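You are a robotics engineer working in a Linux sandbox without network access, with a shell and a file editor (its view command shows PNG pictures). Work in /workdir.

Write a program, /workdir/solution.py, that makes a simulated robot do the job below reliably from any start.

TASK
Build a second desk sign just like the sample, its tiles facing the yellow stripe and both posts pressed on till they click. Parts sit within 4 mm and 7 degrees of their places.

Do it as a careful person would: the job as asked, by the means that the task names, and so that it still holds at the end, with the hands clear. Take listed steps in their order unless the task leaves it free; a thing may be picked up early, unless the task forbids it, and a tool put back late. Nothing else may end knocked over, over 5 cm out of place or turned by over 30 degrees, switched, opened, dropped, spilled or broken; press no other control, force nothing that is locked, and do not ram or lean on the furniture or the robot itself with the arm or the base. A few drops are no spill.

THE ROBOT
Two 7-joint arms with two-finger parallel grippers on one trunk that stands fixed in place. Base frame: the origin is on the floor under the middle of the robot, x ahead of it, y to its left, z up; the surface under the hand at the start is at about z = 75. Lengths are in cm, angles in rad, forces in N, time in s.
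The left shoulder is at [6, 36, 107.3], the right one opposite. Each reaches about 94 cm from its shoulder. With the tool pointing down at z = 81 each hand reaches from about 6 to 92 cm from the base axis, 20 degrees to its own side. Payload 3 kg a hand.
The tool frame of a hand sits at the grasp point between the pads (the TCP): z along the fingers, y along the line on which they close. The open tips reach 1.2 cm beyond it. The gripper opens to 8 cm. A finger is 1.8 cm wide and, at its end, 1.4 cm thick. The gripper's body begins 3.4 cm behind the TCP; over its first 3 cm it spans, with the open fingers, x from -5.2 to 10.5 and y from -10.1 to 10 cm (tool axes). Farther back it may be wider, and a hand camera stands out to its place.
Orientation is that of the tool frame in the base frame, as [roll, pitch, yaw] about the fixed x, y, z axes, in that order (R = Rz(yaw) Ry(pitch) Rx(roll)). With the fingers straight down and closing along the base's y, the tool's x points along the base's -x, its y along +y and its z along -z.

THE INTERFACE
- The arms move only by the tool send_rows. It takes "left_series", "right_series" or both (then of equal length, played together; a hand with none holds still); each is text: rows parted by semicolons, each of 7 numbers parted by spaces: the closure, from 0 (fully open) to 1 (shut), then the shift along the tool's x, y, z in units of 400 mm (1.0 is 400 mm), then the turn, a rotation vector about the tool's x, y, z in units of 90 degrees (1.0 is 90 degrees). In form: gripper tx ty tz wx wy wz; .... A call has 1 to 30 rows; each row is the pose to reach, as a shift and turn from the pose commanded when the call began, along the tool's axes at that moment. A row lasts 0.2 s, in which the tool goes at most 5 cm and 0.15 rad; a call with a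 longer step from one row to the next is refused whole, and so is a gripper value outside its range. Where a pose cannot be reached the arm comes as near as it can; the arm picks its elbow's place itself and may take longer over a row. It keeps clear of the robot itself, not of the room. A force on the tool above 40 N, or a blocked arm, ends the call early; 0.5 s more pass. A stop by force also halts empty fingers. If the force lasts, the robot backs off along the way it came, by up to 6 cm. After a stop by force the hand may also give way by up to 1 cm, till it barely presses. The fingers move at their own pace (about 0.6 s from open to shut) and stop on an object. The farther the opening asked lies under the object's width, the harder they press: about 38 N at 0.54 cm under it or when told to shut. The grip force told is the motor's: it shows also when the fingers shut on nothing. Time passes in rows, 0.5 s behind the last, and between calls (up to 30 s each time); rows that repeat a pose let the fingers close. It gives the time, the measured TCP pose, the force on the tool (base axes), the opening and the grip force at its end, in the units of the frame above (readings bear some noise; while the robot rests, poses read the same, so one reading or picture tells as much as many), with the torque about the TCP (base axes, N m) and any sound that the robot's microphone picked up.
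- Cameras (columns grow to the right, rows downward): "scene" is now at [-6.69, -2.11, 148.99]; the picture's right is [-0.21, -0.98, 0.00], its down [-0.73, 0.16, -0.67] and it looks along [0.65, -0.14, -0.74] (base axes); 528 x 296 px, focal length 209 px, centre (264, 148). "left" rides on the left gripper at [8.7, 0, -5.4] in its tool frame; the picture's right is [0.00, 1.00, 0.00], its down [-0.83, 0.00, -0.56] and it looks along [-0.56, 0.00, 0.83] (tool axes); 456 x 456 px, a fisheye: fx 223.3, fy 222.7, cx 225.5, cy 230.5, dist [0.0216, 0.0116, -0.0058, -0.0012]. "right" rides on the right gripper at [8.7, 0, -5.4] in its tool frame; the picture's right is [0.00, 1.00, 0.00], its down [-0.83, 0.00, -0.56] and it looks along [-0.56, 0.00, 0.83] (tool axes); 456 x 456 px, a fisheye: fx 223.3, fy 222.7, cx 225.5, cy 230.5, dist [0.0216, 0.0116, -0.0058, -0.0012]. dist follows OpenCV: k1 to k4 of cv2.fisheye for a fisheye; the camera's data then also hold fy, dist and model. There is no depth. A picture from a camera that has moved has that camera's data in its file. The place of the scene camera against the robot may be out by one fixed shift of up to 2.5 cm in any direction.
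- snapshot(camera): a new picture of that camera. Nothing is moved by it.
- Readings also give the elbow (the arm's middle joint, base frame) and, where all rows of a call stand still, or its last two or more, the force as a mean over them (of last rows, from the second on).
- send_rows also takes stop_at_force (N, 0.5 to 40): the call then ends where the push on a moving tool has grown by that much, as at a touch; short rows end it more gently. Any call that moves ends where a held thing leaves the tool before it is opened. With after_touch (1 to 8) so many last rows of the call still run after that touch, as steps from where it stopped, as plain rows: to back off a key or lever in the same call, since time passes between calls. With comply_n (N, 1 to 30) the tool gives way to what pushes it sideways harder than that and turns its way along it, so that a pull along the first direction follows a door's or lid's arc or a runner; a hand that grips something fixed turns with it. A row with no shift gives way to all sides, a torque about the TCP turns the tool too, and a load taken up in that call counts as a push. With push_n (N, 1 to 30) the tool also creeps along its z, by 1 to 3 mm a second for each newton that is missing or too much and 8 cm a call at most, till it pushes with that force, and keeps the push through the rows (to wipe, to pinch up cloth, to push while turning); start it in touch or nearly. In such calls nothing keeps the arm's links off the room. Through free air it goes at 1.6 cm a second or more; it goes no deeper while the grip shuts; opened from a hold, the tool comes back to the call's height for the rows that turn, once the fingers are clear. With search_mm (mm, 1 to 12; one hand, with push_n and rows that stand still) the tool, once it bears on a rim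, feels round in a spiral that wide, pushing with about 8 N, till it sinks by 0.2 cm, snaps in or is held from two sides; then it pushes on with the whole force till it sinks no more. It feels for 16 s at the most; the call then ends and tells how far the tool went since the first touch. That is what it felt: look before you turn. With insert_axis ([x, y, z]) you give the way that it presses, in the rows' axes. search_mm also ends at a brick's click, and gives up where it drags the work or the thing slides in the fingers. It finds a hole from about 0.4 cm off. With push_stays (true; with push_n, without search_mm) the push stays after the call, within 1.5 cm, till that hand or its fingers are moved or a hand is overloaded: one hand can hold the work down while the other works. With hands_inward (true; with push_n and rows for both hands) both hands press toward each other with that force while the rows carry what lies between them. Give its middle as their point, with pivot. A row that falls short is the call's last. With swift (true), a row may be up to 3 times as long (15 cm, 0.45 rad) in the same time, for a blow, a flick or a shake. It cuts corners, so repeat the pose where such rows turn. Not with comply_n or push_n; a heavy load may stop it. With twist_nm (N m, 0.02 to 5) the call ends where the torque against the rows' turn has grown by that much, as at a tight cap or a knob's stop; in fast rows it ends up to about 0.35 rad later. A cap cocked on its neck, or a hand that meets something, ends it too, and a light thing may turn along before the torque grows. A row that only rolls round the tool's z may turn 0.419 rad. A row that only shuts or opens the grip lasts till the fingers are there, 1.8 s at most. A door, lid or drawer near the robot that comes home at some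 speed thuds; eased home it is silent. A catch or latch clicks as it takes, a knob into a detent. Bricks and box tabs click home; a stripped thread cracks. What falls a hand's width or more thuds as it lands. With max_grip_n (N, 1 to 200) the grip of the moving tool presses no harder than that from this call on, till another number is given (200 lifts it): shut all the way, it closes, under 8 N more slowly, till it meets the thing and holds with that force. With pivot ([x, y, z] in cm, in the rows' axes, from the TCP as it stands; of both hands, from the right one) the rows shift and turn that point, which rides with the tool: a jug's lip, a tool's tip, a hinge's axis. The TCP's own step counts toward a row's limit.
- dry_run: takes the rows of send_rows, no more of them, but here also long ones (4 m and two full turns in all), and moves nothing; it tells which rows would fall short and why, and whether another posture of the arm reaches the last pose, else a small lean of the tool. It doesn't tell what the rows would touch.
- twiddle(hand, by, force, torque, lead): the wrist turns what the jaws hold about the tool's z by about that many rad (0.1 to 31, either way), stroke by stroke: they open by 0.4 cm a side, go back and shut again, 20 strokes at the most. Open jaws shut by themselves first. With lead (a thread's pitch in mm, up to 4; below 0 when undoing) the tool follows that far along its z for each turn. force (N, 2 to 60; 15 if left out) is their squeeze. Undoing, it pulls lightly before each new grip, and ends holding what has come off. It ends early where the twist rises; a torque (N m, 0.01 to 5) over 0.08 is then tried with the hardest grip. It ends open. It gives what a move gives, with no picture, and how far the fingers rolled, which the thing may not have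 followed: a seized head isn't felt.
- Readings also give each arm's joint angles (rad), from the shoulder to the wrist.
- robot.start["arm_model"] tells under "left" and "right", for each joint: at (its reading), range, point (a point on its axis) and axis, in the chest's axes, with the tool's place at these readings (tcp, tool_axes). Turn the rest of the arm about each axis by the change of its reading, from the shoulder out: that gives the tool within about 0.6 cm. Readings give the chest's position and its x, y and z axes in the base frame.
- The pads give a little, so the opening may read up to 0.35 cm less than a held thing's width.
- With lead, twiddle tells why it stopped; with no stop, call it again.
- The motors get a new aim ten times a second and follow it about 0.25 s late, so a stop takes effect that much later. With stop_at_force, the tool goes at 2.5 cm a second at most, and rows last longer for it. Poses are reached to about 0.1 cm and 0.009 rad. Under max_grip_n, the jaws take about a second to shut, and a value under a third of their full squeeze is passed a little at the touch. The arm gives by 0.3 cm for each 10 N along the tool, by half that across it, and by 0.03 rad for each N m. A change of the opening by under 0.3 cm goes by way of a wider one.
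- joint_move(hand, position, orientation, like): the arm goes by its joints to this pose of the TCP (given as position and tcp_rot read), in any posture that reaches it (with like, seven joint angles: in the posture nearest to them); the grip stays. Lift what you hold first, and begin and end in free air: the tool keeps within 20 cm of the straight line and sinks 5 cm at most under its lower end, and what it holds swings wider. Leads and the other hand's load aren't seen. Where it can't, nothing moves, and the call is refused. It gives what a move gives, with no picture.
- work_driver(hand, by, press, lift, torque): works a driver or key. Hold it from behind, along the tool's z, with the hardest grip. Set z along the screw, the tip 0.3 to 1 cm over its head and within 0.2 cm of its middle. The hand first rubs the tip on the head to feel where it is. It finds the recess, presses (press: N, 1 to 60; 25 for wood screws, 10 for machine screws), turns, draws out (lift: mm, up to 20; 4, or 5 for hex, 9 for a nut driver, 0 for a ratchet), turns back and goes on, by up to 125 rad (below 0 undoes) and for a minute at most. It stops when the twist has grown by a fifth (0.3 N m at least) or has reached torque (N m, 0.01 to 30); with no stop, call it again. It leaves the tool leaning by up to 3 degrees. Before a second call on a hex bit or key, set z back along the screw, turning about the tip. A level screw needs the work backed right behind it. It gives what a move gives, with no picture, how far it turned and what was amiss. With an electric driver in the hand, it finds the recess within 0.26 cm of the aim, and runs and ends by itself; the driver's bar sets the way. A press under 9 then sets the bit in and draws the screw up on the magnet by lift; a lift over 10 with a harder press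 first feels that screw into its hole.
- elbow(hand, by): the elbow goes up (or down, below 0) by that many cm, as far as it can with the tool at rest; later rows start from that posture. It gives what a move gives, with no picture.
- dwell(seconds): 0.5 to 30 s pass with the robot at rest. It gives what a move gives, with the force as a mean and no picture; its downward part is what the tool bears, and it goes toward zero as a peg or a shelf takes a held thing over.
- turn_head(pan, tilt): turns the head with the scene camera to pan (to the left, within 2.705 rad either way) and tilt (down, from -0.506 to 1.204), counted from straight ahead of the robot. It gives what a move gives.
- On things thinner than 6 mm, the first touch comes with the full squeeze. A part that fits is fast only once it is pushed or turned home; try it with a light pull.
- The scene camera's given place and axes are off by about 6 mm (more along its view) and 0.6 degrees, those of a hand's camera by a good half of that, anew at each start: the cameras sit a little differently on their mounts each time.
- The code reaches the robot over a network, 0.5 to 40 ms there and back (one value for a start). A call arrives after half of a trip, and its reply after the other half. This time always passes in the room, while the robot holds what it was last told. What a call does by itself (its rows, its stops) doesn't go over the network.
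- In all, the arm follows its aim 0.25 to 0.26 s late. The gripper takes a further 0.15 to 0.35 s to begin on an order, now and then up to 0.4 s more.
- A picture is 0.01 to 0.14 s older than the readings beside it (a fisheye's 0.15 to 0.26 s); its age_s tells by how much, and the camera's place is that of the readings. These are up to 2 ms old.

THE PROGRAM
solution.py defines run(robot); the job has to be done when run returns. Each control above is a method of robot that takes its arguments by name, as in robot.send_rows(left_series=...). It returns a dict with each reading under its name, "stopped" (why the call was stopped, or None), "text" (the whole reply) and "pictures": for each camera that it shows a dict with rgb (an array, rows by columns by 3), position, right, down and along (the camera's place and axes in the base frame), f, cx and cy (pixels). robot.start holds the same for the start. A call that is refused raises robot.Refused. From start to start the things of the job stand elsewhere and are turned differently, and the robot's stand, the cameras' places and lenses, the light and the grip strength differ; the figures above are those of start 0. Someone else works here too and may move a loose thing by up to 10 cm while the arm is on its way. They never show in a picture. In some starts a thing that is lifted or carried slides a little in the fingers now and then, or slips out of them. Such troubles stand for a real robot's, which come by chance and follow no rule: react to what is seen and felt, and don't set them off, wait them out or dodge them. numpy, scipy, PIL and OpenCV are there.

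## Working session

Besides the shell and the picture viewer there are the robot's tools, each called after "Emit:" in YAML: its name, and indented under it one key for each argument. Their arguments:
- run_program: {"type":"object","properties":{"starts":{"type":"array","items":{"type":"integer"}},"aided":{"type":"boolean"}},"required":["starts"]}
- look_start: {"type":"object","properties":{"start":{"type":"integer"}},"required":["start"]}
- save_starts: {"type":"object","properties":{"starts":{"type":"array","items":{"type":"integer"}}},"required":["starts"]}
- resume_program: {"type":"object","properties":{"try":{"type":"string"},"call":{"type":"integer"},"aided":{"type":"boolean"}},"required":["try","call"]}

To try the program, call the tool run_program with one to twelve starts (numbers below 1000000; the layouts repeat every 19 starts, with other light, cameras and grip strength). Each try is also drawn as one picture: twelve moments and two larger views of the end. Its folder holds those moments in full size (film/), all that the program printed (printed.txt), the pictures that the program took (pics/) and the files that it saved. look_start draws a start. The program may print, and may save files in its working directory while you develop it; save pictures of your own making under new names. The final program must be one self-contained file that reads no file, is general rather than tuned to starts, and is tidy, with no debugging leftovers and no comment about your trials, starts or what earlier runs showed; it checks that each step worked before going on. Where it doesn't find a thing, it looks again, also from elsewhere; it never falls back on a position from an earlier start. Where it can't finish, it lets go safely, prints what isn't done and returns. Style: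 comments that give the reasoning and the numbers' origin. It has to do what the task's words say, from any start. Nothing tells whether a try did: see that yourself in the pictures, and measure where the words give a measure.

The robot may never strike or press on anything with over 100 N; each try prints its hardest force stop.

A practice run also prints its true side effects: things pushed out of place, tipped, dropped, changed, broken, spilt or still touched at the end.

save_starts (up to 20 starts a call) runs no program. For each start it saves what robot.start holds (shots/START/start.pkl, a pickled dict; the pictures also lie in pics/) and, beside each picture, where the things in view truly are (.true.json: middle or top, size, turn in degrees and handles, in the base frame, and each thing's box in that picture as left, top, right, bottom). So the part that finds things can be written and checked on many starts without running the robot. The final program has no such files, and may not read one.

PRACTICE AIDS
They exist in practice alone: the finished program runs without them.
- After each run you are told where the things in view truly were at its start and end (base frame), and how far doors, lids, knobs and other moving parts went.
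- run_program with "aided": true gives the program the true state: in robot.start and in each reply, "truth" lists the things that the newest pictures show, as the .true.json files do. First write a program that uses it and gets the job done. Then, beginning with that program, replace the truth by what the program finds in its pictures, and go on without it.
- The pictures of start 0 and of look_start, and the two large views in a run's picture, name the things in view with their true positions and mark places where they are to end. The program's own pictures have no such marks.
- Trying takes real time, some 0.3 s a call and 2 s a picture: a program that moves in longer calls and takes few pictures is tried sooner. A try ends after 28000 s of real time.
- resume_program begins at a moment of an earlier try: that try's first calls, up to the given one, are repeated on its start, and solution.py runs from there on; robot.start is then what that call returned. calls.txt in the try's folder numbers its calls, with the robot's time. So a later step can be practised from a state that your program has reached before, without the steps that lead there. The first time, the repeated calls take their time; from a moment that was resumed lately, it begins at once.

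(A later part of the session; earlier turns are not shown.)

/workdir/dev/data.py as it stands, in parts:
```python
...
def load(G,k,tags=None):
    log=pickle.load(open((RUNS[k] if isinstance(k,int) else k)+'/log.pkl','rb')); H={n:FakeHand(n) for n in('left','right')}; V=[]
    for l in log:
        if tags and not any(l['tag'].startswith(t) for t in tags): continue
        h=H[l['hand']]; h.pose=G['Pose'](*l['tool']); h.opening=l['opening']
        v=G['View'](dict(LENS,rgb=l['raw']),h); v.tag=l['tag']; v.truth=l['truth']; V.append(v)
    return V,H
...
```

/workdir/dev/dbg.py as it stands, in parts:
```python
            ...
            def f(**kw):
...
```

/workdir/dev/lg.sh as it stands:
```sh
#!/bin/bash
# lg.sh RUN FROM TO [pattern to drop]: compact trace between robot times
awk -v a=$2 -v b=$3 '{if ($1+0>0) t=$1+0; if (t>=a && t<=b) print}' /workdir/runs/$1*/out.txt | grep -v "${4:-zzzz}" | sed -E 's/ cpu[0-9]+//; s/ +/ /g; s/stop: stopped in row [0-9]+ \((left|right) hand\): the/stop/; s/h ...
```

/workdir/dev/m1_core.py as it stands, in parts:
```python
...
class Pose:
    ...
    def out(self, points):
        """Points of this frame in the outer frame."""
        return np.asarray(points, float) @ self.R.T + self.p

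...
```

```bash
cd /workdir/runs; W=330 ../dev/lg.sh 014_start59 0 2000 | grep "work_in\|TROUBLE\|rail@\|check_load\|pick" | tail -42 | grep -v "= pick\|mount rail"
```

```text
 702.7 = examine rail@[71.63 -40.35 76.59] y115 up[0.08 -0.01 1.] s0.80
 702.7 pick Move(mount right S[71.63 -40.35 77.29] y-65 p0.00 w2.2 o4.0 -> S[57.89 -3.63 82.25] y-243 p-0.08 c2.5)
 729.7 = check_load P[-0.15 0.01 0.62] y0.1
 767.2 !! TROUBLE the part jams on the way into its seat
 rail@[72.56 -5.18 75.65] y116 up[-0. 0.01 1.] s0.85
 856.4 = examine rail@[72.65 -5.2 75.72] y117 up[0.01 0.01 1.] s0.85
 856.4 pick Move(mount right S[72.65 -5.2 76.42] y-243 p0.00 w2.2 o4.0 -> S[57.87 -3.58 82.25] y-243 p0.01 c2.3)
 886.6 = check_load P[-0. 0.01 0.77] y-179.7
 912.3 !! TROUBLE the part jams on the way into its seat
 rail@[72.62 -5.04 75.61] y117 up[0.01 0. 1.] s0.81
1067.0 = examine rail@[72.58 -4.96 75.72] y117 up[-0.01 0.01 1.] s0.88
1067.0 pick Move(mount right S[72.58 -4.96 76.42] y-243 p0.00 w2.2 o4.0 -> S[57.87 -3.57 82.25] y-243 p-0.01 c1.5)
1085.7 = check_load P[-0.15 0.02 0.68] y-179.8
1110.6 !! TROUBLE the part jams on the way into its seat
 rail@[75.03 -7.62 75.58] y117 up[-0. 0.01 1.] s0.84
1204.7 = examine rail@[74.98 -7.57 75.69] y117 up[-0. 0.01 1.] s0.86
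1204.7 pick Move(mount right S[74.98 -7.57 76.39] y-243 p0.00 w2.2 o4.0 -> S[57.86 -3.58 82.25] y-243 p-0.00 c1.6)
1222.8 = check_load P[-0.1 0.01 0.66] y-179.8
1247.8 !! TROUBLE the part jams on the way into its seat
 rail@[75.13 -7.82 75.56] y117 up[0. 0. 1.] s0.76
1344.2 = examine rail@[75.14 -7.75 75.73] y117 up[-0.01 0. 1.] s0.79
1344.2 pick Move(mount right S[75.14 -7.75 76.43] y-243 p0.00 w2.2 o4.0 -> S[57.87 -3.59 82.25] y-243 p-0.01 c1.6)
1363.2 = check_load P[-0.12 0. 0.7] y-179.9
1389.2 !! TROUBLE the part jams on the way into its seat
 rail@[75. -7.64 75.57] y117 up[0. -0.01 1.] s0.80
1483.3 = examine rail@[75.03 -7.61 75.7] y116 up[-0. 0.01 1.] s0.87
1483.3 pick Move(mount right S[75.03 -7.61 76.4] y-244 p0.00 w2.2 o4.0 -> S[57.84 -3.58 82.25] y-243 p-0.00 c1.6)
1502.4 = check_load P[-0.07 -0. 0.64] y-179.9
1527.3 = work_in True miss [-0.23 0.05 0.02] 1.37(-2 -0 -0) 1.21(-1 0 0) 0.98(-1 1 -1) 0.91(-0 1 0) 0.77(0 -1 0) 0.63(-0 1 -0) 0.48(-2 -1 -1) 0.44(-0 1 0) 0.27(-0 0 0) 0.13(1 -1 2) 0.06(0 1 2) 0.02(-1 -1 6) 0.02(-2 1 8) 0.02(1 2 12) 0.02(1 -3 15) 0.02(1 -1 6)
1534.8 = confirm rail@[-0.12 0.04 6.57] y180 up[-0. 0.01 1.] s0.87
```

```bash
cd /workdir/dev; cat > wi.py <<'EOF'
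# wi.py RUN T0 T1: position/force/torque of calls in enter/work_in, in the foot frame
import pickle,sys,glob,re,numpy as np
d=glob.glob('/workdir/runs/'+sys.argv[1]+'*')[0]; a,b=map(float,sys.argv[2:4]); T=pickle.load(open(d+'/track.pkl','rb'))
for l in open(d+'/out.txt'):
    if 'locate_foot P' in l and float(l.split()[0])<b: f=np.array([float(x) for x in re.findall(r'-?\d+\.?\d*',l.split('P')[1])[:4]])
c,s=np.cos(np.radians(f[3])),np.sin(np.radians(f[3])); R=np.array([[c,s,0],[-s,c,0],[0,0,1]])
np.set_printoptions(precision=2,suppress=True,floatmode='fixed')
for k,st,r in T:
    if a<=r.get('time_s',-1)<=b and (st in('enter','work_in') or len(sys.argv)>4):
        h=min(('left','right'),key=lambda h:r[h+'_position'][2])
        print('%.0f'%r['time_s'],st[:5],R@(r[h+'_position']-f[:3]),(R@r[h+'_contact_force']).round(1),R@r[h+'_ft_torque'],'yaw %.2f'%((np.degrees(r[h+'_tcp_rot'][2])-f[3]+90)%180-90),r[h+'_opening'],r.get('heard') or '')
EOF
python wi.py 014_start59 890 912.5; python wi.py 014_start59 1095 1111; python wi.py 014_start59 1235 1248 | tail -5; grep -h "confirm" ../runs/014_start59/out.txt | cut -c1-100; grep -n "TROUBLE" ../runs/014_start65/out.txt | cut -c1-80
```

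```text
891 enter [-0.01 -0.00  9.66] [-0.50 -0.50 -1.90] [ 0.02 -0.02  0.04] yaw 0.38 2.19 
892 enter [ 0.10 -0.01  9.28] [ 0.40 -0.40 -1.20] [ 0.00  0.00 -0.04] yaw 0.43 2.19 
893 enter [0.08 0.08 8.83] [-0.50 -0.60 -1.70] [-0.03 -0.01 -0.01] yaw 0.32 2.19 
894 work_ [0.08 0.06 8.78] [ 0.70 -0.70  0.90] [-0.03 -0.03 -0.05] yaw 0.32 2.19 
896 work_ [0.04 0.04 8.55] [-0.10 -2.60 -0.70] [-0.00 -0.02 -0.08] yaw 0.32 2.19 
897 work_ [0.04 0.04 8.39] [-1.10  0.10 -1.60] [-0.02  0.02 -0.05] yaw 0.26 2.19 
898 work_ [-0.01  0.02  8.25] [-0.00 -0.30 -1.60] [-0.02  0.01 -0.03] yaw 0.38 2.19 
899 work_ [0.01 0.02 8.09] [ 0.10  0.20 -1.50] [-0.00 -0.01 -0.02] yaw 0.38 2.19 
900 work_ [ 0.01 -0.06  8.02] [-0.60  0.50  0.30] [-0.02  0.05 -0.01] yaw 0.26 2.19 
901 work_ [-0.01  0.03  7.93] [ 0.30 -0.10  0.90] [0.00 0.22 0.02] yaw 0.32 2.19 
902 work_ [-0.01  0.04  7.77] [ 0.70 -0.20  0.80] [-0.00  0.26 -0.02] yaw 0.32 2.19 
903 work_ [-0.03  0.04  7.72] [-0.40 -0.30  1.30] [-0.00  0.26 -0.06] yaw 0.32 2.19 
904 work_ [-0.04  0.05  7.68] [-0.20 -1.00  4.80] [ 0.01  0.24 -0.02] yaw 0.32 2.19 
906 work_ [-0.05  0.05  7.67] [ 3.00 -1.60  8.00] [-0.02  0.20 -0.06] yaw 0.32 2.19 
907 work_ [-0.05  0.05  7.67] [ 2.40 -2.70 10.10] [-0.07  0.18 -0.05] yaw 0.32 2.19 
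908 work_ [-0.05  0.05  7.66] [ 1.00 -2.60 13.60] [-0.03  0.16 -0.02] yaw 0.32 2.19 
909 work_ [-0.05  0.05  7.66] [-0.00 -1.80 13.20] [-0.04  0.16 -0.03] yaw 0.32 2.19 
910 work_ [-0.05  0.05  7.66] [ 0.80 -1.90 13.50] [-0.04  0.14 -0.04] yaw 0.32 2.19 
911 work_ [-0.04  0.01  7.66] [-0.10  0.00 13.50] [0.00 0.16 0.02] yaw 0.38 2.19 
912 work_ [-0.03  0.00  7.66] [-0.50  0.50 13.10] [-0.04  0.17  0.01] yaw 0.38 2.19 
1095 work_ [0.06 0.06 8.58] [ 0.40 -1.20 -0.90] [-0.02  0.02 -0.03] yaw 0.32 2.17 
1096 work_ [0.06 0.05 8.45] [-3.00 -1.00  0.10] [-0.03  0.06 -0.02] yaw 0.32 2.17 
1097 work_ [0.05 0.05 8.19] [ 0.60 -0.60 -2.60] [-0.02  0.02  0.03] yaw 0.32 2.17 
1098 work_ [ 0.05 -0.04  8.10] [-0.90  0.20 -1.50] [ 0.01 -0.03 -0.01] yaw 0.32 2.17 
1099 work_ [ 0.03 -0.04  8.00] [-0.00 -0.30 -0.30] [0.03 0.14 0.01] yaw 0.32 2.17 
1100 work_ [ 0.03 -0.00  7.89] [-0.40  0.40  1.80] [-0.01  0.26  0.00] yaw 0.32 2.17 
1102 work_ [ 0.03 -0.04  7.81] [0.50 0.10 1.40] [-0.00  0.24  0.01] yaw 0.32 2.17 
1103 work_ [ 0.05 -0.01  7.64] [ 0.70 -1.60  3.90] [0.02 0.28 0.04] yaw 0.32 2.17 
1104 work_ [ 0.06 -0.05  7.64] [-1.70  1.00  4.40] [-0.02  0.20  0.08] yaw 0.49 2.17 
1105 work_ [ 0.06 -0.02  7.63] [-1.30 -0.70  7.10] [ 0.04  0.19 -0.09] yaw 0.32 2.17 
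1106 work_ [0.05 0.03 7.63] [-1.40 -1.40 11.30] [-0.03  0.18 -0.11] yaw 0.20 2.17 
1107 work_ [0.05 0.02 7.63] [-0.80 -1.40 11.00] [-0.02  0.16 -0.06] yaw 0.32 2.17 
1108 work_ [ 0.05 -0.03  7.63] [-0.40  0.90 11.50] [-0.01  0.23  0.04] yaw 0.49 2.17 
1109 work_ [ 0.05 -0.03  7.63] [-1.00  0.20 10.20] [0.01 0.13 0.05] yaw 0.43 2.17 
1111 work_ [ 0.05 -0.03  7.63] [-0.60  0.40 11.20] [0.00 0.16 0.06] yaw 0.43 2.17 
1243 work_ [-0.01 -0.08  7.59] [-0.50  0.90 11.30] [0.02 0.17 0.00] yaw 0.09 2.17 
1244 work_ [-0.01 -0.08  7.59] [-0.40 -0.40 11.10] [-0.04  0.20  0.02] yaw 0.09 2.17 
1246 work_ [-0.01 -0.08  7.59] [-1.50 -0.30 11.40] [0.01 0.19 0.01] yaw 0.09 2.17 
1247 work_ [-0.02 -0.08  7.59] [ 1.10  0.40 10.80] [-0.02  0.19  0.05] yaw 0.09 2.17 
1248 work_ [-0.02 -0.08  7.59] [ 1.20  0.20 11.40] [-0.00  0.19  0.06] yaw 0.09 2.17 
 337.9      = confirm post@[-9.86  0.07  3.81] y60 up[-0.  0.  1.] s0.90 cpu0
 388.9      = confirm post@[ 9.9 -0.   3.8] y30 up[0. 0. 1.] s0.89 cpu0
 448.4      = confirm tile[tile 1]@[-6.81 -0.04  3.77] y-0 up[-0.    0.01  1.  ] s0.69 cpu0
 511.4      = confirm tile[tile 4]@[ 6.66 -0.04  3.76] y-0 up[0.   0.01 1.  ] s0.53 cpu0
 566.7      = confirm tile[tile 2]@[-2.46 -0.05  3.76] y0 up[0.   0.02 1.  ] s0.58 cpu0
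 625.9      = confirm tile[tile 3]@[ 1.95 -0.04  3.76] y-0 up[0.   0.02 1.  ] s0.52 cpu0
1534.8      = confirm rail@[-0.12  0.04  6.57] y180 up[-0.    0.01  1.  ] s0.87 cpu0
24: 152.1      !! TROUBLE a part slipped out of the right hand
73: 401.7      !! TROUBLE a part slipped out of the right hand
76: 402.6    !! TROUBLE the right arm was stopped: stopped in row 2 (right hand)
99: 504.5      !! TROUBLE the post has slid in the fingers
124: 609.2      !! TROUBLE the post has slid in the fingers
149: 719.2      !! TROUBLE the post has slid in the fingers
178: 851.6      !! TROUBLE the part jams on the way into its seat
274:1282.4      !! TROUBLE the part jams on the way into its seat
301:1424.2      !! TROUBLE the part jams on the way into its seat
325:1551.3      !! TROUBLE the rail has slid in the fingers
```

```bash
cd /workdir/runs
../dev/lg.sh 014_start65 110 860 "locate_foot\|check_load\| tile@\|sample@\| enter\|tile\[\|free_hands\|survey\|place_foot\|work_in" | cut -c1-150; echo; ../dev/lg.sh 014_start64 110 1400 "locate_foot\|check_load\| tile@\|sample@\| enter\|free_hands\|survey\|place_foot\|work_in\|^ post\|^ rail\|^ tile.*79.\]\|= pick\|mount [tp]"| cut -c1-150
```

```text
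 122.7 = match_tiles [0.97, 0.99, 0.98, 0.97]
 foot@[78.95 -8.32 75.] y-50 up[0. 0. 1.] s1.00
 post@[59.59 -14.26 76.8] y1 up[0. 0. 1.] s0.98
 post@[61.68 -0.54 76.8] y-3 up[0. 0. 1.] s0.93
 rail@[74.33 -21.27 76.06] y5 up[-0. 1. 0.02] s0.89
 134.6 pick Move(put right S[78.95 -8.34 77.35] y130 p0.00 w2.4 o4.2 -> S[72.5 -2.5 77.35] y-260 p0.00 c1.0)
 148.4 = pick opening 2.37
 148.4 put_down right P[72.5 -2.5 75.] y-80.3
 152.1 * call 71 stop held thing left  [72.62 -2.35 81.37] F [-0.9 0.2 0.5]
 152.1 !! TROUBLE a part slipped out of the right hand
 foot@[74.53 -4.4 75.] y-72 up[0. 0. 1.] s1.00
 post@[61.71 -0.54 76.8] y-6 up[0. 0. 1.] s0.96
 post@[59.6 -14.23 76.8] y9 up[0. 0. 1.] s0.95
 rail@[74.34 -21.29 76.03] y5 up[0. 1. 0.01] s0.89
 236.8 pick Move(put right S[74.6 -4.36 77.35] y108 p0.00 w2.4 o4.2 -> S[72.5 -2.5 77.35] y78 p0.00 c0.3)
 248.0 = pick opening 2.39
 248.0 put_down right P[72.5 -2.5 75.] y-101.6
 256.6 * call 119 stop force on the t  [72.44 -2.52 77.43] F [0.4 -0.4 -11.]
 271.8 = examine rail@[74.39 -21.28 76.02] y5 up[-0. -1. -0.01] s0.85
 271.8 pick Move(put right S[74.39 -21.28 77.52] y5 p0.00 w1.6 o3.4 -> S[75. -20. 77.6] y5 p-0.00 c2.5)
 283.6 = pick opening 1.57
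 283.6 put_down right P[75. -20. 76.1] y4.8
 291.1 * call 145 stop force on the t  [74.95 -20.07 77.5] F [-0.9 -0.6 3.2]
 301.0 = examine rail@[74.99 -20.04 76.05] y5 up[-0. -1. -0.01] s0.80
 301.0 roll Move(roll right S[75.12 -21.69 78.37] y5 p0.00 w0.0 o0.0 -> S[75.29 -23.69 78.37] y5 p-0.00 c1.0)
 308.3 * call 159 stop force on the t  [75.11 -21.71 78.41] F [-0.4 -1. 0.7]
 312.0 mount post@[61.71 -0.54 76.8] y-6 up[0. 0. 1.] s0.96 left post
 327.6 = examine post@[61.72 -0.47 76.8] y-0 up[0. 0. 1.] s0.91
 327.6 pick Move(mount left S[61.72 -0.47 77.8] y0 p0.00 w1.6 o3.4 -> S[74.54 7.19 79.8] y-12 p0.00 c0.1)
 339.6 = pick opening 1.52
 344.0 = end_offset 0.10
 351.1 * call 187 stop force on the too  [74.44 7.18 80.58] F [1.5 -0.9 0.2]
 357.7 * call 193 stop: None heard: snap [74.46 7.18 79.91] F [-1.2 1.6 3.]
 372.3 = confirm post@[-9.92 0.08 3.81] y90 up[-0. 0. 1.] s0.91
 372.3 mount post@[59.6 -14.23 76.8] y9 up[0. 0. 1.] s0.95 right post
 385.7 = examine post@[59.59 -14.24 76.8] y13 up[0. 0. 1.] s0.89
 385.7 pick Move(mount right S[59.59 -14.24 77.8] y0 p0.00 w1.6 o3.4 -> S[70.57 -12.23 79.8] y-24 p0.00 c0.1)
 398.7 = pick opening 1.52
 401.7 !! TROUBLE a part slipped out of the right hand
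 402.6 * call 225 stop held thing left  [64.37 -5.24 87.06] F [0.6 -0.2 0.9]
 402.6 !! TROUBLE the right arm was stopped: stopped in row 2 (right hand): the held thing left the tool; the commanded pose is now the measured one
 foot@[72.49 -2.49 75.] y-101 up[0. 0. 1.] s1.00
 post@[64.52 -5.02 76.8] y-10 up[0. 0. 1.] s0.96
 rail@[75.07 -20.98 75.64] y4 up[0. -0.01 1.] s0.85
 post@[74.52 7.22 78.81] y-11 up[-0. 0. 1.] s1.00
 471.0 mount post@[64.52 -5.02 76.8] y-10 up[0. 0. 1.] s0.96 right post
 484.8 = examine post@[64.49 -5.02 76.8] y-7 up[0. 0. 1.] s0.86
 484.8 pick Move(mount right S[64.49 -5.02 77.8] y0 p0.00 w1.6 o3.4 -> S[70.53 -12.19 79.8] y-34 p0.00 c0.2)
 499.3 = pick opening 1.54
 504.5 = end_offset inf
 504.5 !! TROUBLE the post has slid in the fingers
 505.6 put_down right P[60. 2.5 76.8] y-11.4
 510.3 * call 279 stop force on the to  [59.95 2.5 80.99] F [0.7 0.6 1.]
 foot@[72.48 -2.5 75.] y-101 up[0. 0. 1.] s1.00
 post@[59.82 2.47 76.8] y-7 up[0. 0. 1.] s0.93
 rail@[75.09 -21. 75.64] y4 up[-0. -0.01 1.] s0.90
 post@[74.5 7.21 78.81] y-11 up[-0. 0. 1.] s1.00
 578.9 mount post@[59.82 2.47 76.8] y-7 up[0. 0. 1.] s0.93 right post
 592.8 = examine post@[59.82 2.5 76.8] y-2 up[0. 0. 1.] s0.89
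 592.8 pick Move(mount right S[59.82 2.5 77.8] y0 p0.00 w1.6 o3.4 -> S[70.55 -12.2 79.8] y-9 p0.00 c0.0)
 604.9 = pick opening 1.48
 609.2 = end_offset 1.46
 609.2 !! TROUBLE the post has slid in the fingers
 610.4 put_down right P[60. 2.5 76.8] y-11.3
 616.0 * call 333 stop force on the t  [60.08 2.54 79.27] F [0.7 -0.2 0.7]
 foot@[72.49 -2.51 75.] y-101 up[0. 0. 1.] s1.00
 post@[60.01 2.47 76.8] y-3 up[0. 0. 1.] s0.95
 rail@[75.08 -21. 75.7] y4 up[-0. -0.01 1.] s0.91
 post@[74.51 7.19 78.81] y-11 up[-0. 0. 1.] s1.00
 688.2 mount post@[60.01 2.47 76.8] y-3 up[0. 0. 1.] s0.95 right post
 701.9 = examine post@[60.05 2.51 76.8] y-1 up[0. 0. 1.] s0.94
 701.9 pick Move(mount right S[60.05 2.51 77.8] y0 p0.00 w1.6 o3.4 -> S[70.55 -12.22 79.8] y-10 p0.00 c0.1)
 715.1 = pick opening 1.45
 719.2 = end_offset 1.28
 719.2 !! TROUBLE the post has slid in the fingers
 720.4 put_down right P[60. 2.5 76.8] y-11.3
 726.1 * call 389 stop force on the t  [60.02 2.42 79.16] F [0.5 0.5 -0.4]
 foot@[72.47 -2.51 75.] y-101 up[0. 0. 1.] s1.00
 post@[60. 2.43 76.8] y-3 up[0. 0. 1.] s0.98
 rail@[75.07 -20.95 75.68] y4 up[-0. 0.01 1.] s0.92
 post@[74.49 7.19 78.81] y-11 up[-0. 0. 1.] s1.00
 801.1 mount post@[60. 2.43 76.8] y-3 up[0. 0. 1.] s0.98 right post
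 814.7 = examine post@[59.99 2.42 76.8] y3 up[0. 0. 1.] s0.90
 814.7 pick Move(mount right S[59.99 2.42 77.8] y0 p0.00 w1.6 o3.4 -> S[70.54 -12.22 79.8] y-14 p0.00 c0.1)
 829.1 = pick opening 1.51
 833.4 = end_offset 0.10
 840.6 * call 447 stop force on the to heard: snap [70.58 -12.18 80.71] F [0.7 0.7 -2.2]
 851.6 !! TROUBLE the part jams on the way into its seat
 852.8 * call 458 stop: None heard: pop [70.35 -12.19 82.24] F [0.8 0.5 -0.1]
 853.9 put_down right P[60. 2.5 76.8] y-11.1

 123.2 = match_tiles [0.98, 0.98, 0.98, 0.98]
 foot@[71.79 -0.25 75.] y87 up[0. 0. 1.] s1.00
 post@[69.12 -30.25 76.8] y-1 up[0. 0. 1.] s0.98
 post@[62. -2.07 76.8] y0 up[0. 0. 1.] s0.92
 tile[tile 4]@[77.03 38.32 79.] y-91 up[0. 0. 1.] s0.95
 tile[tile 2]@[77.12 31.68 79.] y-89 up[0. 0. 1.] s0.82
 tile[tile 3]@[68.65 38.17 79.] y-90 up[0. 0. 1.] s0.86
 tile[tile 1]@[68.93 24.95 79.] y-88 up[0. 0. 1.] s0.64
 rail@[81.87 -13.62 75.96] y92 up[0. 1. 0.01] s0.81
 133.1 pick Move(put right S[71.8 -0.25 77.35] y87 p0.00 w2.4 o4.2 -> S[67.5 7.5 77.35] y-213 p0.00 c0.4)
 146.6 put_down right P[67.5 7.5 75.] y147.1
 150.2 * call 71 stop held thing lef  [68.65 5.42 81.38] F [0.6 1.1 0.3]
 150.2 !! TROUBLE a part slipped out of the right hand
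 foot@[70.85 1.73 75.] y100 up[0. 0. 1.] s1.00
 post@[69.16 -30.27 76.8] y-2 up[0. 0. 1.] s0.97
 post@[61.97 -2.12 76.8] y-1 up[0. 0. 1.] s0.97
 tile[tile 4]@[76.99 38.3 79.] y-91 up[0. 0. 1.] s0.96
 tile[tile 3]@[68.6 38.12 79.] y-90 up[0. 0. 1.] s0.96
 tile[tile 2]@[77.06 31.68 79.] y-89 up[0. 0. 1.] s0.88
 tile[tile 1]@[68.86 24.97 79.] y-88 up[0. 0. 1.] s0.84
 rail@[81.83 -13.71 75.88] y92 up[0. 1. 0.] s0.71
 228.4 = examine rail@[81.86 -13.54 76.02] y92 up[-0. 1. -0.] s0.74
 228.4 pick Move(put right S[81.78 -10.54 77.] y92 p0.00 w1.6 o3.4 -> S[61.42 10.13 77.1] y62 p-0.00 c6.8)
 241.8 put_down right P[60. 7.5 76.1] y61.6
 253.0 * call 122 stop force on the t  [61.47 10.18 77.01] F [-0.5 0.2 0.2]
 262.8 = examine rail@[60.04 7.58 76.02] y62 up[-0. 1. -0.] s0.80
 262.8 roll Move(roll right S[58.59 8.37 78.34] y62 p0.00 w0.0 o0.0 -> S[56.83 9.32 78.34] y62 p-0.00 c1.0)
 270.3 * call 136 stop force on the to  [58.52 8.36 78.41] F [0.2 0. -0.1]
 282.5 = examine post@[62.03 -2.11 76.8] y5 up[0. 0. 1.] s0.89
 282.5 pick Move(mount right S[62.03 -2.11 77.8] y0 p0.00 w1.6 o3.4 -> S[72.63 -8.01 79.8] y-25 p0.00 c0.1)
 298.5 = end_offset 0.02
 311.4 * call 167 stop: None heard: snap [72.63 -8.03 79.83] F [2. 0. 3.9]
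 326.2 = confirm post@[-9.92 -0.02 3.8] y-120 up[-0. 0. 1.] s0.89
 337.2 = examine post@[69.21 -30.23 76.8] y-10 up[0. 0. 1.] s0.90
 337.2 pick Move(mount right S[69.21 -30.23 77.8] y150 p0.17 w1.6 o3.4 -> S[69.08 11.39 79.8] y-189 p0.17 c0.8)
 366.8 = end_offset -0.12
 373.7 * call 209 stop force on the to  [69.12 11.38 80.64] F [-0.7 -0.1 0.7]
 381.5 * call 216 stop: None heard: snap [69.06 11.36 79.82] F [-5.4 -4.3 5.4]
 394.9 = confirm post@[9.89 0.04 3.79] y-90 up[0. -0. 1.] s0.90
 411.8 = examine tile[tile 1]@[68.92 25.01 79.] y-90 up[0. 0. 1.] s0.66
 411.8 pick Move(mount left S[68.92 25.01 80.4] y90 p0.17 w0.8 o2.6 -> S[72.03 -4.93 80.2] y-80 p0.17 c4.6)
 435.6 = end_offset 0.00
 464.5 = confirm tile[tile 1]@[-6.8 -0.02 3.79] y-0 up[-0. 0.01 1.] s0.66
 476.7 = examine tile[tile 4]@[77. 38.31 79.] y-89 up[0. 0. 1.] s0.65
 476.7 pick Move(mount left S[77. 38.31 80.4] y91 p-0.17 w0.8 o2.6 -> S[69.62 8.33 80.2] y-80 p-0.17 c2.8)
 499.7 = end_offset -0.08
 530.2 = confirm tile[tile 4]@[6.74 -0.05 3.75] y-0 up[0. 0.02 1.] s0.65
 542.3 = examine tile[tile 2]@[77.17 31.76 79.] y-89 up[0. 0. 1.] s0.74
 542.3 pick Move(mount left S[77.17 31.76 80.4] y91 p0.17 w0.8 o2.6 -> S[71.28 -0.51 80.2] y-80 p0.17 c2.0)
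 566.7 = end_offset -0.08
 594.8 = confirm tile[tile 2]@[-2.4 -0.04 3.77] y-0 up[-0. 0.02 1.] s0.74
 607.0 = examine tile[tile 3]@[68.61 38.16 79.] y-89 up[0. 0. 1.] s0.75
 607.0 pick Move(mount left S[68.61 38.16 80.4] y91 p0.17 w0.8 o2.6 -> S[70.44 3.99 80.2] y-80 p0.17 c2.9)
 627.2 * call 384 stop held thing left  [73.97 19.54 87.25] F [0.8 0.1 -1.2]
 627.2 !! TROUBLE a part slipped out of the left hand
 foot@[70.83 1.7 75.] y100 up[0. 0. 1.] s1.00
 tile[tile 3]@[70.65 26.63 77.32] y158 up[0.3 0.95 -0.1] s0.70
 rail@[59.22 8.06 75.57] y61 up[0. -0. 1.] s0.91
 post@[72.62 -8.06 78.8] y-20 up[-0. 0. 1.] s1.00
 post@[69.03 11.43 78.79] y10 up[0. -0. 1.] s1.00
 692.8 = examine tile[tile 3]@[70.75 26.66 77.31] y157 up[0.28 0.95 -0.12] s0.62
 692.8 pick Move(put left S[70.75 26.66 78.4] y-21 p0.17 w5.6 o7.4 -> S[57.22 -7.38 76.46] y-22 p-0.11 c0.9)
 699.7 * call 421 stop force on the too  [70.74 26.61 78.54] F [0.2 -0.6 1.9]
 704.4 put_down left P[57.5 -7.5 75.42] y157.6
 716.0 * call 429 stop force on the to  [57.18 -7.36 76.83] F [0.1 0.1 -0.7]
 729.1 = examine tile[tile 3]@[57.35 -7.34 75.3] y157 up[0.01 1. -0.05] s0.99
 729.1 pick Move(put left S[57.35 -7.34 76.25] y247 p0.00 w4.4 o6.2 -> S[57.48 -7.54 76.35] y-113 p0.05 c0.1)
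 748.7 put_down left P[57.5 -7.5 75.4] y156.8
 756.2 * call 451 stop force on the to  [57.53 -7.54 76.35] F [0.4 -0.5 -0.2]
 773.4 = examine tile[tile 3]@[57.4 -7.57 75.33] y157 up[0. 1. -0.06] s0.98
 773.4 pick Move(put left S[57.4 -7.57 76.28] y247 p0.00 w4.4 o6.2 -> S[57.48 -7.55 76.35] y-113 p0.06 c0.1)
 795.1 put_down left P[57.5 -7.5 75.4] y156.7
 802.6 * call 476 stop force on the to  [57.56 -7.59 76.41] F [-0.8 -0.9 0.3]
 820.4 = examine tile[tile 3]@[57.56 -7.56 75.39] y157 up[0. 1. -0.06] s0.98
 820.4 pick Move(put left S[58.24 -6.01 76.47] y67 p0.87 w4.4 o6.2 -> S[57.97 -6.42 79.43] y-113 p-0.76 c3.0)
 832.9 put_down left P[57.5 -7.5 77.8] y-23.4
 835.0 * call 494 stop held thing left heard: thud, thud [58.24 -5.99 83.65] F [0.5 -0.7 0.7]
 835.0 !! TROUBLE a part slipped out of the left hand
 foot@[70.82 1.69 75.] y100 up[0. 0. 1.] s1.00
 tile[tile 3]@[69.39 9.09 79.05] y-112 up[-0.99 -0.07 0.11] s0.61
 rail@[59.19 8.04 75.61] y61 up[-0. 0.01 1.] s0.94
 post@[72.6 -8.06 78.8] y-20 up[-0. 0. 1.] s1.00
 post@[69.03 11.42 78.79] y10 up[0. -0. 1.] s1.00
 905.3 = examine tile[tile 3]@[69.35 9.22 79.18] y-173 up[-1. -0.06 -0.] s0.54
 905.3 pick Move(put left S[69.35 9.22 81.28] y-80 p0.00 w0.8 o2.6 -> S[55. 10. 79.3] y-110 p-0.00 c1.8)
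 918.8 put_down left P[55. 10. 77.2] y157.3
 927.8 * call 543 stop force on the to  [54.96 9.95 80.33] F [-0.8 -0.1 -0.9]
 937.5 !! TROUBLE a tile does not bear the print that it should
 foot@[70.83 1.69 75.] y100 up[0. 0. 1.] s1.00
 tile[tile 3]@[54.66 9.11 77.8] y70 up[0. 0. 1.] s0.93
 rail@[59.18 8.01 75.57] y61 up[0. 0.01 1.] s0.87
 post@[72.6 -8.07 78.8] y-20 up[-0. 0. 1.] s1.00
 post@[69.04 11.42 78.79] y10 up[0. -0. 1.] s1.00
1004.5 !! TROUBLE a tile does not bear the print that it should
 foot@[70.83 1.72 75.] y100 up[0. 0. 1.] s1.00
 tile[tile 3]@[54.68 9.1 77.8] y70 up[0. 0. 1.] s0.90
 rail@[59.21 8.06 75.75] y62 up[0. -0. 1.] s0.94
 post@[72.6 -8.04 78.8] y-20 up[-0. 0. 1.] s1.00
 post@[69.05 11.45 78.79] y10 up[0. -0. 1.] s1.00
1077.2 = examine rail@[59.23 7.99 75.72] y61 up[0. -0. 1.] s0.88
1083.0 !! TROUBLE a tile does not bear the print that it should
 foot@[70.86 1.72 75.] y100 up[0. 0. 1.] s1.00
 tile[tile 3]@[54.67 9.07 77.8] y70 up[0. 0. 1.] s0.91
 rail@[59.2 8.01 75.62] y62 up[-0. 0. 1.] s0.95
 post@[72.66 -8.04 78.8] y-20 up[-0. 0. 1.] s1.00
 post@[69.05 11.44 78.79] y10 up[0. -0. 1.] s1.00
1158.2 = examine rail@[59.21 7.98 75.77] y61 up[0.01 0.01 1.] s0.71
1158.2 pick Move(put left S[56.31 2.73 76.55] y241 p0.17 w2.2 o4.0 -> S[61.51 17.38 76.63] y-179 p0.16 c11.7)
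1174.7 put_down left P[67.5 17.5 75.8] y1.1
1186.3 * call 675 stop force on the to  [61.4 17.47 76.57] F [-0.2 0.6 -0.4]
1198.4 !! TROUBLE a tile does not bear the print that it should
1243.7 !! TROUBLE the foot is not where it was seen
 foot@[70.86 1.71 75.] y100 up[0. 0. 1.] s1.00
 tile[tile 3]@[54.73 9.13 77.8] y69 up[0. 0. 1.] s0.91
 rail@[67.43 17.59 75.66] y1 up[0. -0. 1.] s0.89
 post@[72.66 -8.04 78.8] y-20 up[-0. 0. 1.] s1.00
 post@[69.06 11.44 78.79] y10 up[0. -0. 1.] s1.00
1312.2 !! TROUBLE a tile does not bear the print that it should
 foot@[70.82 1.72 75.] y100 up[0. 0. 1.] s1.00
 tile[tile 3]@[54.71 9.09 77.8] y70 up[0. 0. 1.] s0.92
 rail@[67.39 17.54 75.77] y1 up[-0. 0.01 1.] s0.95
 post@[72.61 -8.04 78.8] y-20 up[-0. 0. 1.] s1.00
 post@[69.02 11.45 78.79] y10 up[0. -0. 1.] s1.00
1388.7 !! TROUBLE a tile does not bear the print that it should
1395.7 end; calls 777 pictures 213 cpu 137
```

```bash
cd /workdir/dev; wc -l m*.py; cat build.sh; cat m0_doc.py m1_core.py m2_view.py
```

```text
    2 m0_doc.py
  107 m1_core.py
  227 m2_view.py
  150 m3_hand.py
  331 m4_find.py
  246 m5_room.py
  172 m6_work.py
  448 m7_job.py
 1683 total
#!/bin/bash
# build.sh [extra files...]: solution.py = modules + extras (dbg.py for tracing)
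cd /workdir/dev; cat m0_*.py m[1-9]_*.py "$@" > ../solution.py; python -c "import ast;ast.parse(open('/workdir/solution.py').read())"
"""Builds a second desk sign like the sample."""

import copy
import itertools

import cv2
import numpy as np
from scipy import ndimage
from scipy.optimize import linear_sum_assignment
from scipy.spatial.transform import Rotation

EX, EY, EZ = np.eye(3)
FLAT = np.array([1.0, 1.0, 0.0])


class Trouble(Exception):
    """A step did not work out; the caller may look again and retry."""


# --------------------------------------------------------------------------
# Rigid frames (cm, rad)
# --------------------------------------------------------------------------

def turn(vector):
    """Rotation matrix of a rotation vector."""
    return cv2.Rodrigues(np.asarray(vector, float))[0]


def turn_of(matrix):
    """Rotation vector of a rotation matrix."""
    return Rotation.from_matrix(matrix).as_rotvec()


def wrap(angle):
    return (angle + np.pi) % (2 * np.pi) - np.pi


def unit(v):
    return v / (np.linalg.norm(v, axis=-1, keepdims=True) + 1e-12)


def heading(yaw):
    return np.array([np.cos(yaw), np.sin(yaw), 0.0])


def bearing(v):
    return np.arctan2(v[1], v[0])


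def first(pair):
    return pair[0]


def gap(a, b):
    """Horizontal distance of two points."""
    return np.hypot(a[0] - b[0], a[1] - b[1])


class Pose:
    """A frame: origin p, axes in the columns of R."""

    def __init__(self, p, R=np.eye(3)):
        self.p, self.R = np.array(p, float), np.array(R, float)

    @staticmethod
    def level(p, yaw):
        return Pose(p, turn(yaw * EZ))

    @property
    def yaw(self):
        return bearing(self.R[:, 0])

    def out(self, points):
        """Points of this frame in the outer frame."""
        return np.asarray(points, float) @ self.R.T + self.p

    def into(self, points):
        return (np.asarray(points, float) - self.p) @ self.R

    def __mul__(self, other):
        return Pose(self.out(other.p), self.R @ other.R)

    def inverse(self):
        return Pose(-self.p @ self.R, self.R.T)

    def nudged(self, six):
        """Shifted and turned along its own axes."""
        return self * Pose(six[:3], turn(six[3:]))


class Stance(Pose):
    """A tool pose. At yaw 0, pitch 0 the fingers point down and the camera looks along the
    base's x; a positive pitch, about the closing line, raises the camera's side."""

    def __init__(self, p, yaw, pitch=0.0):
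        super().__init__(p, turn(yaw * EZ) @ np.diag([-1.0, 1.0, -1.0]) @ turn(pitch * EY))
        self.facing, self.pitch = yaw, pitch

    @staticmethod
    def of(pose):
        """The stance nearest a pose whose closing line is about level."""
        yaw = bearing(pose.R[:, 1]) - np.pi / 2
        return Stance(pose.p, yaw, np.arctan2(-pose.R[:, 2] @ heading(yaw), -pose.R[2, 2]))

    def moved(self, by):
        return Stance(self.p + by, self.facing, self.pitch)

    def at_height(self, z):
        return self.moved((z - self.p[2]) * EZ)


# --------------------------------------------------------------------------
# Pictures of the hand cameras
# --------------------------------------------------------------------------

DESK = 75.0

# The cameras' nominal mount in the tool frame, from the robot's description.
MOUNT = Pose([8.66, 0.0, -5.37], turn(turn_of([[0, -0.8268, -0.5625], [1, 0, 0], [0, -0.5625, 0.8268]])))


def corners(low, high):
    return np.array([[x, y, z] for x in (low[0], high[0]) for y in (low[1], high[1]) for z in (low[2], high[2])])


def pick_up(image, uv):
    """Bilinear samples of an image at pixel positions of any shape."""
    flat = np.asarray(uv, np.float32).reshape(-1, 2)
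    wide = np.resize(flat, ((len(flat) + 999) // 1000, 1000, 2)) if len(flat) else np.zeros((1, 1000, 2), np.float32)
    values = cv2.remap(image, wide, None, cv2.INTER_LINEAR, borderMode=cv2.BORDER_CONSTANT)
    return values.reshape(-1, *image.shape[2:])[:len(flat)].reshape(np.shape(uv)[:-1] + image.shape[2:])


class View:
    """A fisheye picture and where it was taken. The camera's place comes from the tool's
    reading, the mount and the hand's calibration, which may improve after the picture."""

    def __init__(self, picture, hand):
        self.hand, self.tool = hand, hand.measured()
        self.focal = np.array([picture["f"], picture["fy"]])
        self.centre = np.array([picture["cx"], picture["cy"]])
        self.dist = picture["dist"]

        # The hand's own body and fingers, as they show in its pictures (a fingertip moves
        # 10 px for each cm of opening), and the dark corners of the fisheye.
        row, column = np.indices(picture["rgb"].shape[:2])
        aside, tips = np.abs(column - self.centre[0]), 10 * hand.read("opening")
        fingers = (row > 286) & (aside > tips - 14) & (aside < tips + 50 + np.maximum(0, row - 315))
        free = ~fingers & (row < 378 - aside ** 2 / 1100) & (np.hypot(aside, row - self.centre[1]) < 248)
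        self.free = cv2.erode(np.pad(free[1:-1, 1:-1], 1).astype(np.float32), np.ones((3, 3)))

        # Colours count relative to the grey desk, which undoes brightness and colour cast.
        # It makes up most of the grey pixels below the camera, and the floor is darker.
        rgb = cv2.GaussianBlur(picture["rgb"].astype(np.float32), (0, 0), 0.7)
        eye = self.camera.p
        around = eye * FLAT + DESK * EZ + (eye[2] - DESK) * np.mgrid[-1:1:40j, -1:1:40j, 0:1].reshape(3, -1).T
        uv = self.project(around)
        seen = pick_up(rgb, uv[self.sees(uv)])
        grey = seen[seen.min(1) >= 0.7 * seen.max(1)]
        grey = grey if len(grey) > 50 else rgb[free]
        desk = grey[np.argsort(grey.sum(1))[len(grey) * 5 // 10:len(grey) * 8 // 10]].mean(0)
        self.rgb = rgb / np.maximum(desk, 1)
        red, green, blue = (self.rgb[..., i].copy() for i in range(3))
        # Each of these is high inside the things that it is named for.
        self.shades = {"yellow": np.minimum(red, 1.15 * green) - blue, "dark": 1 - red, "metal": green}
        # Posts and tiles show at 0.2 to 0.4; shaded wood is redder, the blue dispenser bluer.
        self.black = ((red + 1.2 * (red - blue) < 0.55) & (blue < 0.65)).astype(np.float32)

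    @property
    def camera(self):
        return (self.tool * MOUNT).nudged(self.hand.camera_fix)

    def project(self, points, camera=None):
        q = (camera or self.camera).into(points)
        off = np.hypot(q[..., 0], q[..., 1]) + 1e-9
        angle = np.arctan2(off, q[..., 2])
        # The lens's polynomial holds inside the picture only; beyond it the angle is kept.
        a2, (k1, k2, k3, k4) = np.minimum(angle, 1.3) ** 2, self.dist
        bent = angle * (1 + a2 * (k1 + a2 * (k2 + a2 * (k3 + a2 * k4))))
        return q[..., :2] * (bent / off)[..., None] * self.focal + self.centre

    def without(self, points):
        """The same view with a convex body, such as the hand's load, masked out."""
        shadow = np.zeros(self.free.shape, np.uint8)
        for uv in self.project(points):
            cv2.circle(shadow, tuple(np.rint(uv).astype(int).tolist()), 7, 1, -1)
        if shadow.any():
            cv2.fillConvexPoly(shadow, cv2.convexHull(cv2.findNonZero(shadow)), 1)
        view = copy.copy(self)
        view.free = self.free * (shadow == 0)
        return view

    def sees(self, uv):
        return pick_up(self.free, uv) > 0.99

    def sample(self, image, points):
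        """An image's values where the points show, and which of the points are in sight."""
        uv = self.project(points)
        return pick_up(image, uv), self.sees(uv)


def mean_over(views, image_of, points, least=1):
    """The mean of what the views show at the points; NaN where too few of them see a point."""
    total, count = 0, 0
    for view in views:
        values, seen = view.sample(image_of(view), points)
        total, count = total + values * seen, count + seen
    return np.where(count >= least, total / np.maximum(count, 1), np.nan)


class Plan:
    """A level grid over a part of the desk."""

    def __init__(self, low, high, cell):
        self.low, self.cell = np.array(low[:2], float), cell
        self.xy = np.stack(np.meshgrid(*(np.arange(low[i], high[i], cell) for i in (0, 1)), indexing="ij"), -1)
        self.shape = self.xy.shape[:2]

    def at(self, z):
        return np.dstack([self.xy, np.full(self.shape, z)])

    def cells(self, points):
        index = np.rint((np.asarray(points)[..., :2] - self.low) / self.cell).astype(int)
        return tuple(np.clip(index[..., i], 0, self.shape[i] - 1) for i in (0, 1))


# All that the two arms can work on, and a hand's width more.
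WORK_LOW, WORK_HIGH = (28, -62), (108, 60)


# --------------------------------------------------------------------------
# Fitting a part's outline to pictures
# --------------------------------------------------------------------------

class Outline:
    """Edges of a part as one eye sees them: points along each, running clockwise in the
    picture round the part. `shade` names the picture in which they show."""

    def __init__(self, shade, lines, spacing=0.4):
        self.shade = shade
        self.points, self.along, self.line = [], [], []
        for i, (a, b) in enumerate(np.array(lines, float)):
            n = max(1, round(np.linalg.norm(b - a) / spacing))
            self.points += [a + (b - a) * (k + 0.5) / n for k in range(n)]
            self.along += [unit(b - a)] * n
            self.line += [i] * n
        self.points, self.along, self.line = np.array(self.points), np.array(self.along), np.array(self.line)


def loop(points):
    return list(zip(points, np.roll(points, -1, axis=0)))


def ring(centre, radius, n=16):
    """A level circle, clockwise from above."""
    return np.array([centre + radius * heading(-2 * np.pi * k / n) for k in range(n)])


def silhouette(vertices, eye):
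    """The rim of a convex body around the origin."""
    ahead = unit(-eye)
    right = unit(np.cross(ahead, EZ if abs(ahead[2]) < 0.9 else EX))
    rays = vertices - eye
    flat = np.c_[rays @ right, rays @ np.cross(ahead, right)] / np.maximum(rays @ ahead, 0.1)[:, None]
    return loop(vertices[cv2.convexHull(flat.astype(np.float32), returnPoints=False).ravel()])


# The least rise of a shade from pixel to pixel that counts as an edge: well above the
# grain, and a quarter of what the blurriest camera shows at such an edge.
EDGE = {"yellow": 0.05, "dark": 0.04, "metal": 0.02}


def find_edges(view, pose, outline, reach):
    """Look across an outline, `reach` px to either side, for the edge in the picture.
    Returns the normals, the edges' places along them, their offsets and their weights."""
    uv = view.project(pose.out(outline.points))
    run = unit(view.project(pose.out(outline.points + 0.02 * outline.along)) - uv)
    normal = np.c_[run[:, 1], -run[:, 0]]
    steps = np.arange(-reach - 1, reach + 1.1, 0.5)
    values = pick_up(view.shades[outline.shade], uv[:, None] + steps[:, None] * normal[:, None])
    fall, steps = values[:, :-2] - values[:, 2:], steps[1:-1]
    if outline.shade == "metal":
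        # Metal mirrors the room and may be lighter or darker than what lies behind it.
        fall = np.abs(fall)
    left, middle, right = fall[:, :-2], fall[:, 1:-1], fall[:, 2:]
    peaks = (middle >= left) & (middle > right) & (middle > EDGE[outline.shade])
    merit = peaks * np.sqrt(np.abs(middle)) / (1 + (steps[1:-1] / reach) ** 2)
    best = np.arange(len(uv)), merit.argmax(1)
    offset = steps[1:-1][best[1]] + 0.25 * (right - left)[best] / np.maximum((2 * middle - left - right)[best], 1e-6)
    seen = view.sees(uv + reach * normal) & view.sees(uv - reach * normal)
    weight = seen * peaks[best] * np.minimum(1, middle[best] / (3 * EDGE[outline.shade]))
    offset = np.where(weight > 0, offset, reach)
    return normal, (uv * normal).sum(1) + offset, np.where(seen, offset, np.nan), weight


def fit(views, pose, outlines, freedom, reaches=(6, 4, 2.5, 1.5), hand=None):
    """Move a pose till the part's outlines lie on the edges in all views. `freedom` holds the
    expected errors along and about the part's axes. With a hand, its camera is fitted too."""
    scale = np.r_[freedom, [] if hand is None else [0.5] * 3 + [0.008] * 3]
    x = np.r_[np.zeros(6), [] if hand is None else hand.camera_fix]
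    moving = np.flatnonzero(scale)

    def places(x, found):
        at = pose.nudged(x[:6])
        return np.concatenate([(view.project(at.out(points), (view.tool * MOUNT).nudged(x[6:]) if view.hand is hand
                                             else camera) * normal).sum(1) for view, camera, points, normal in found])

    for reach in reaches:
        at, found, targets, weights = pose.nudged(x[:6]), [], [], []
        for view in views:
            for outline in outlines(at.into(view.camera.p)):
                normal, target, _, weight = find_edges(view, at, outline, reach)
                found.append((view, view.camera, outline.points, normal))
                targets.append(target)
                weights.append(weight)
        targets, weights = np.concatenate(targets), np.concatenate(weights)
        start = places(x, found)
        J = np.array([places(x + 0.01 * scale[i] * np.eye(len(x))[i], found) - start for i in moving]).T / 0.01
        step = np.zeros(len(moving))
        for softness in (1.0, 0.5, 0.3, 0.25):
            # Edges far from the rest belong to something else and lose their say.
            say = weights / (1 + ((targets - start - J @ step) / (softness * reach)) ** 2) ** 2
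            step = np.linalg.solve((J.T * say) @ J + np.eye(len(moving)),
                                   (J.T * say) @ (targets - start) - x[moving] / scale[moving])
        x[moving] += step * scale[moving]
        if hand is not None:
            hand.camera_fix = x[6:].copy()
    return pose.nudged(x[:6])


def support(views, pose, outlines):
    """The share of the visible outline that lies within a pixel of an edge."""
    offsets = np.concatenate([[np.nan]] + [find_edges(view, pose, outline, 2.0)[2]
                                           for view in views for outline in outlines(pose.into(view.camera.p))])
    seen = ~np.isnan(offsets)
    return np.sum(np.abs(offsets[seen]) < 1.0) / max(seen.sum(), 20)
```

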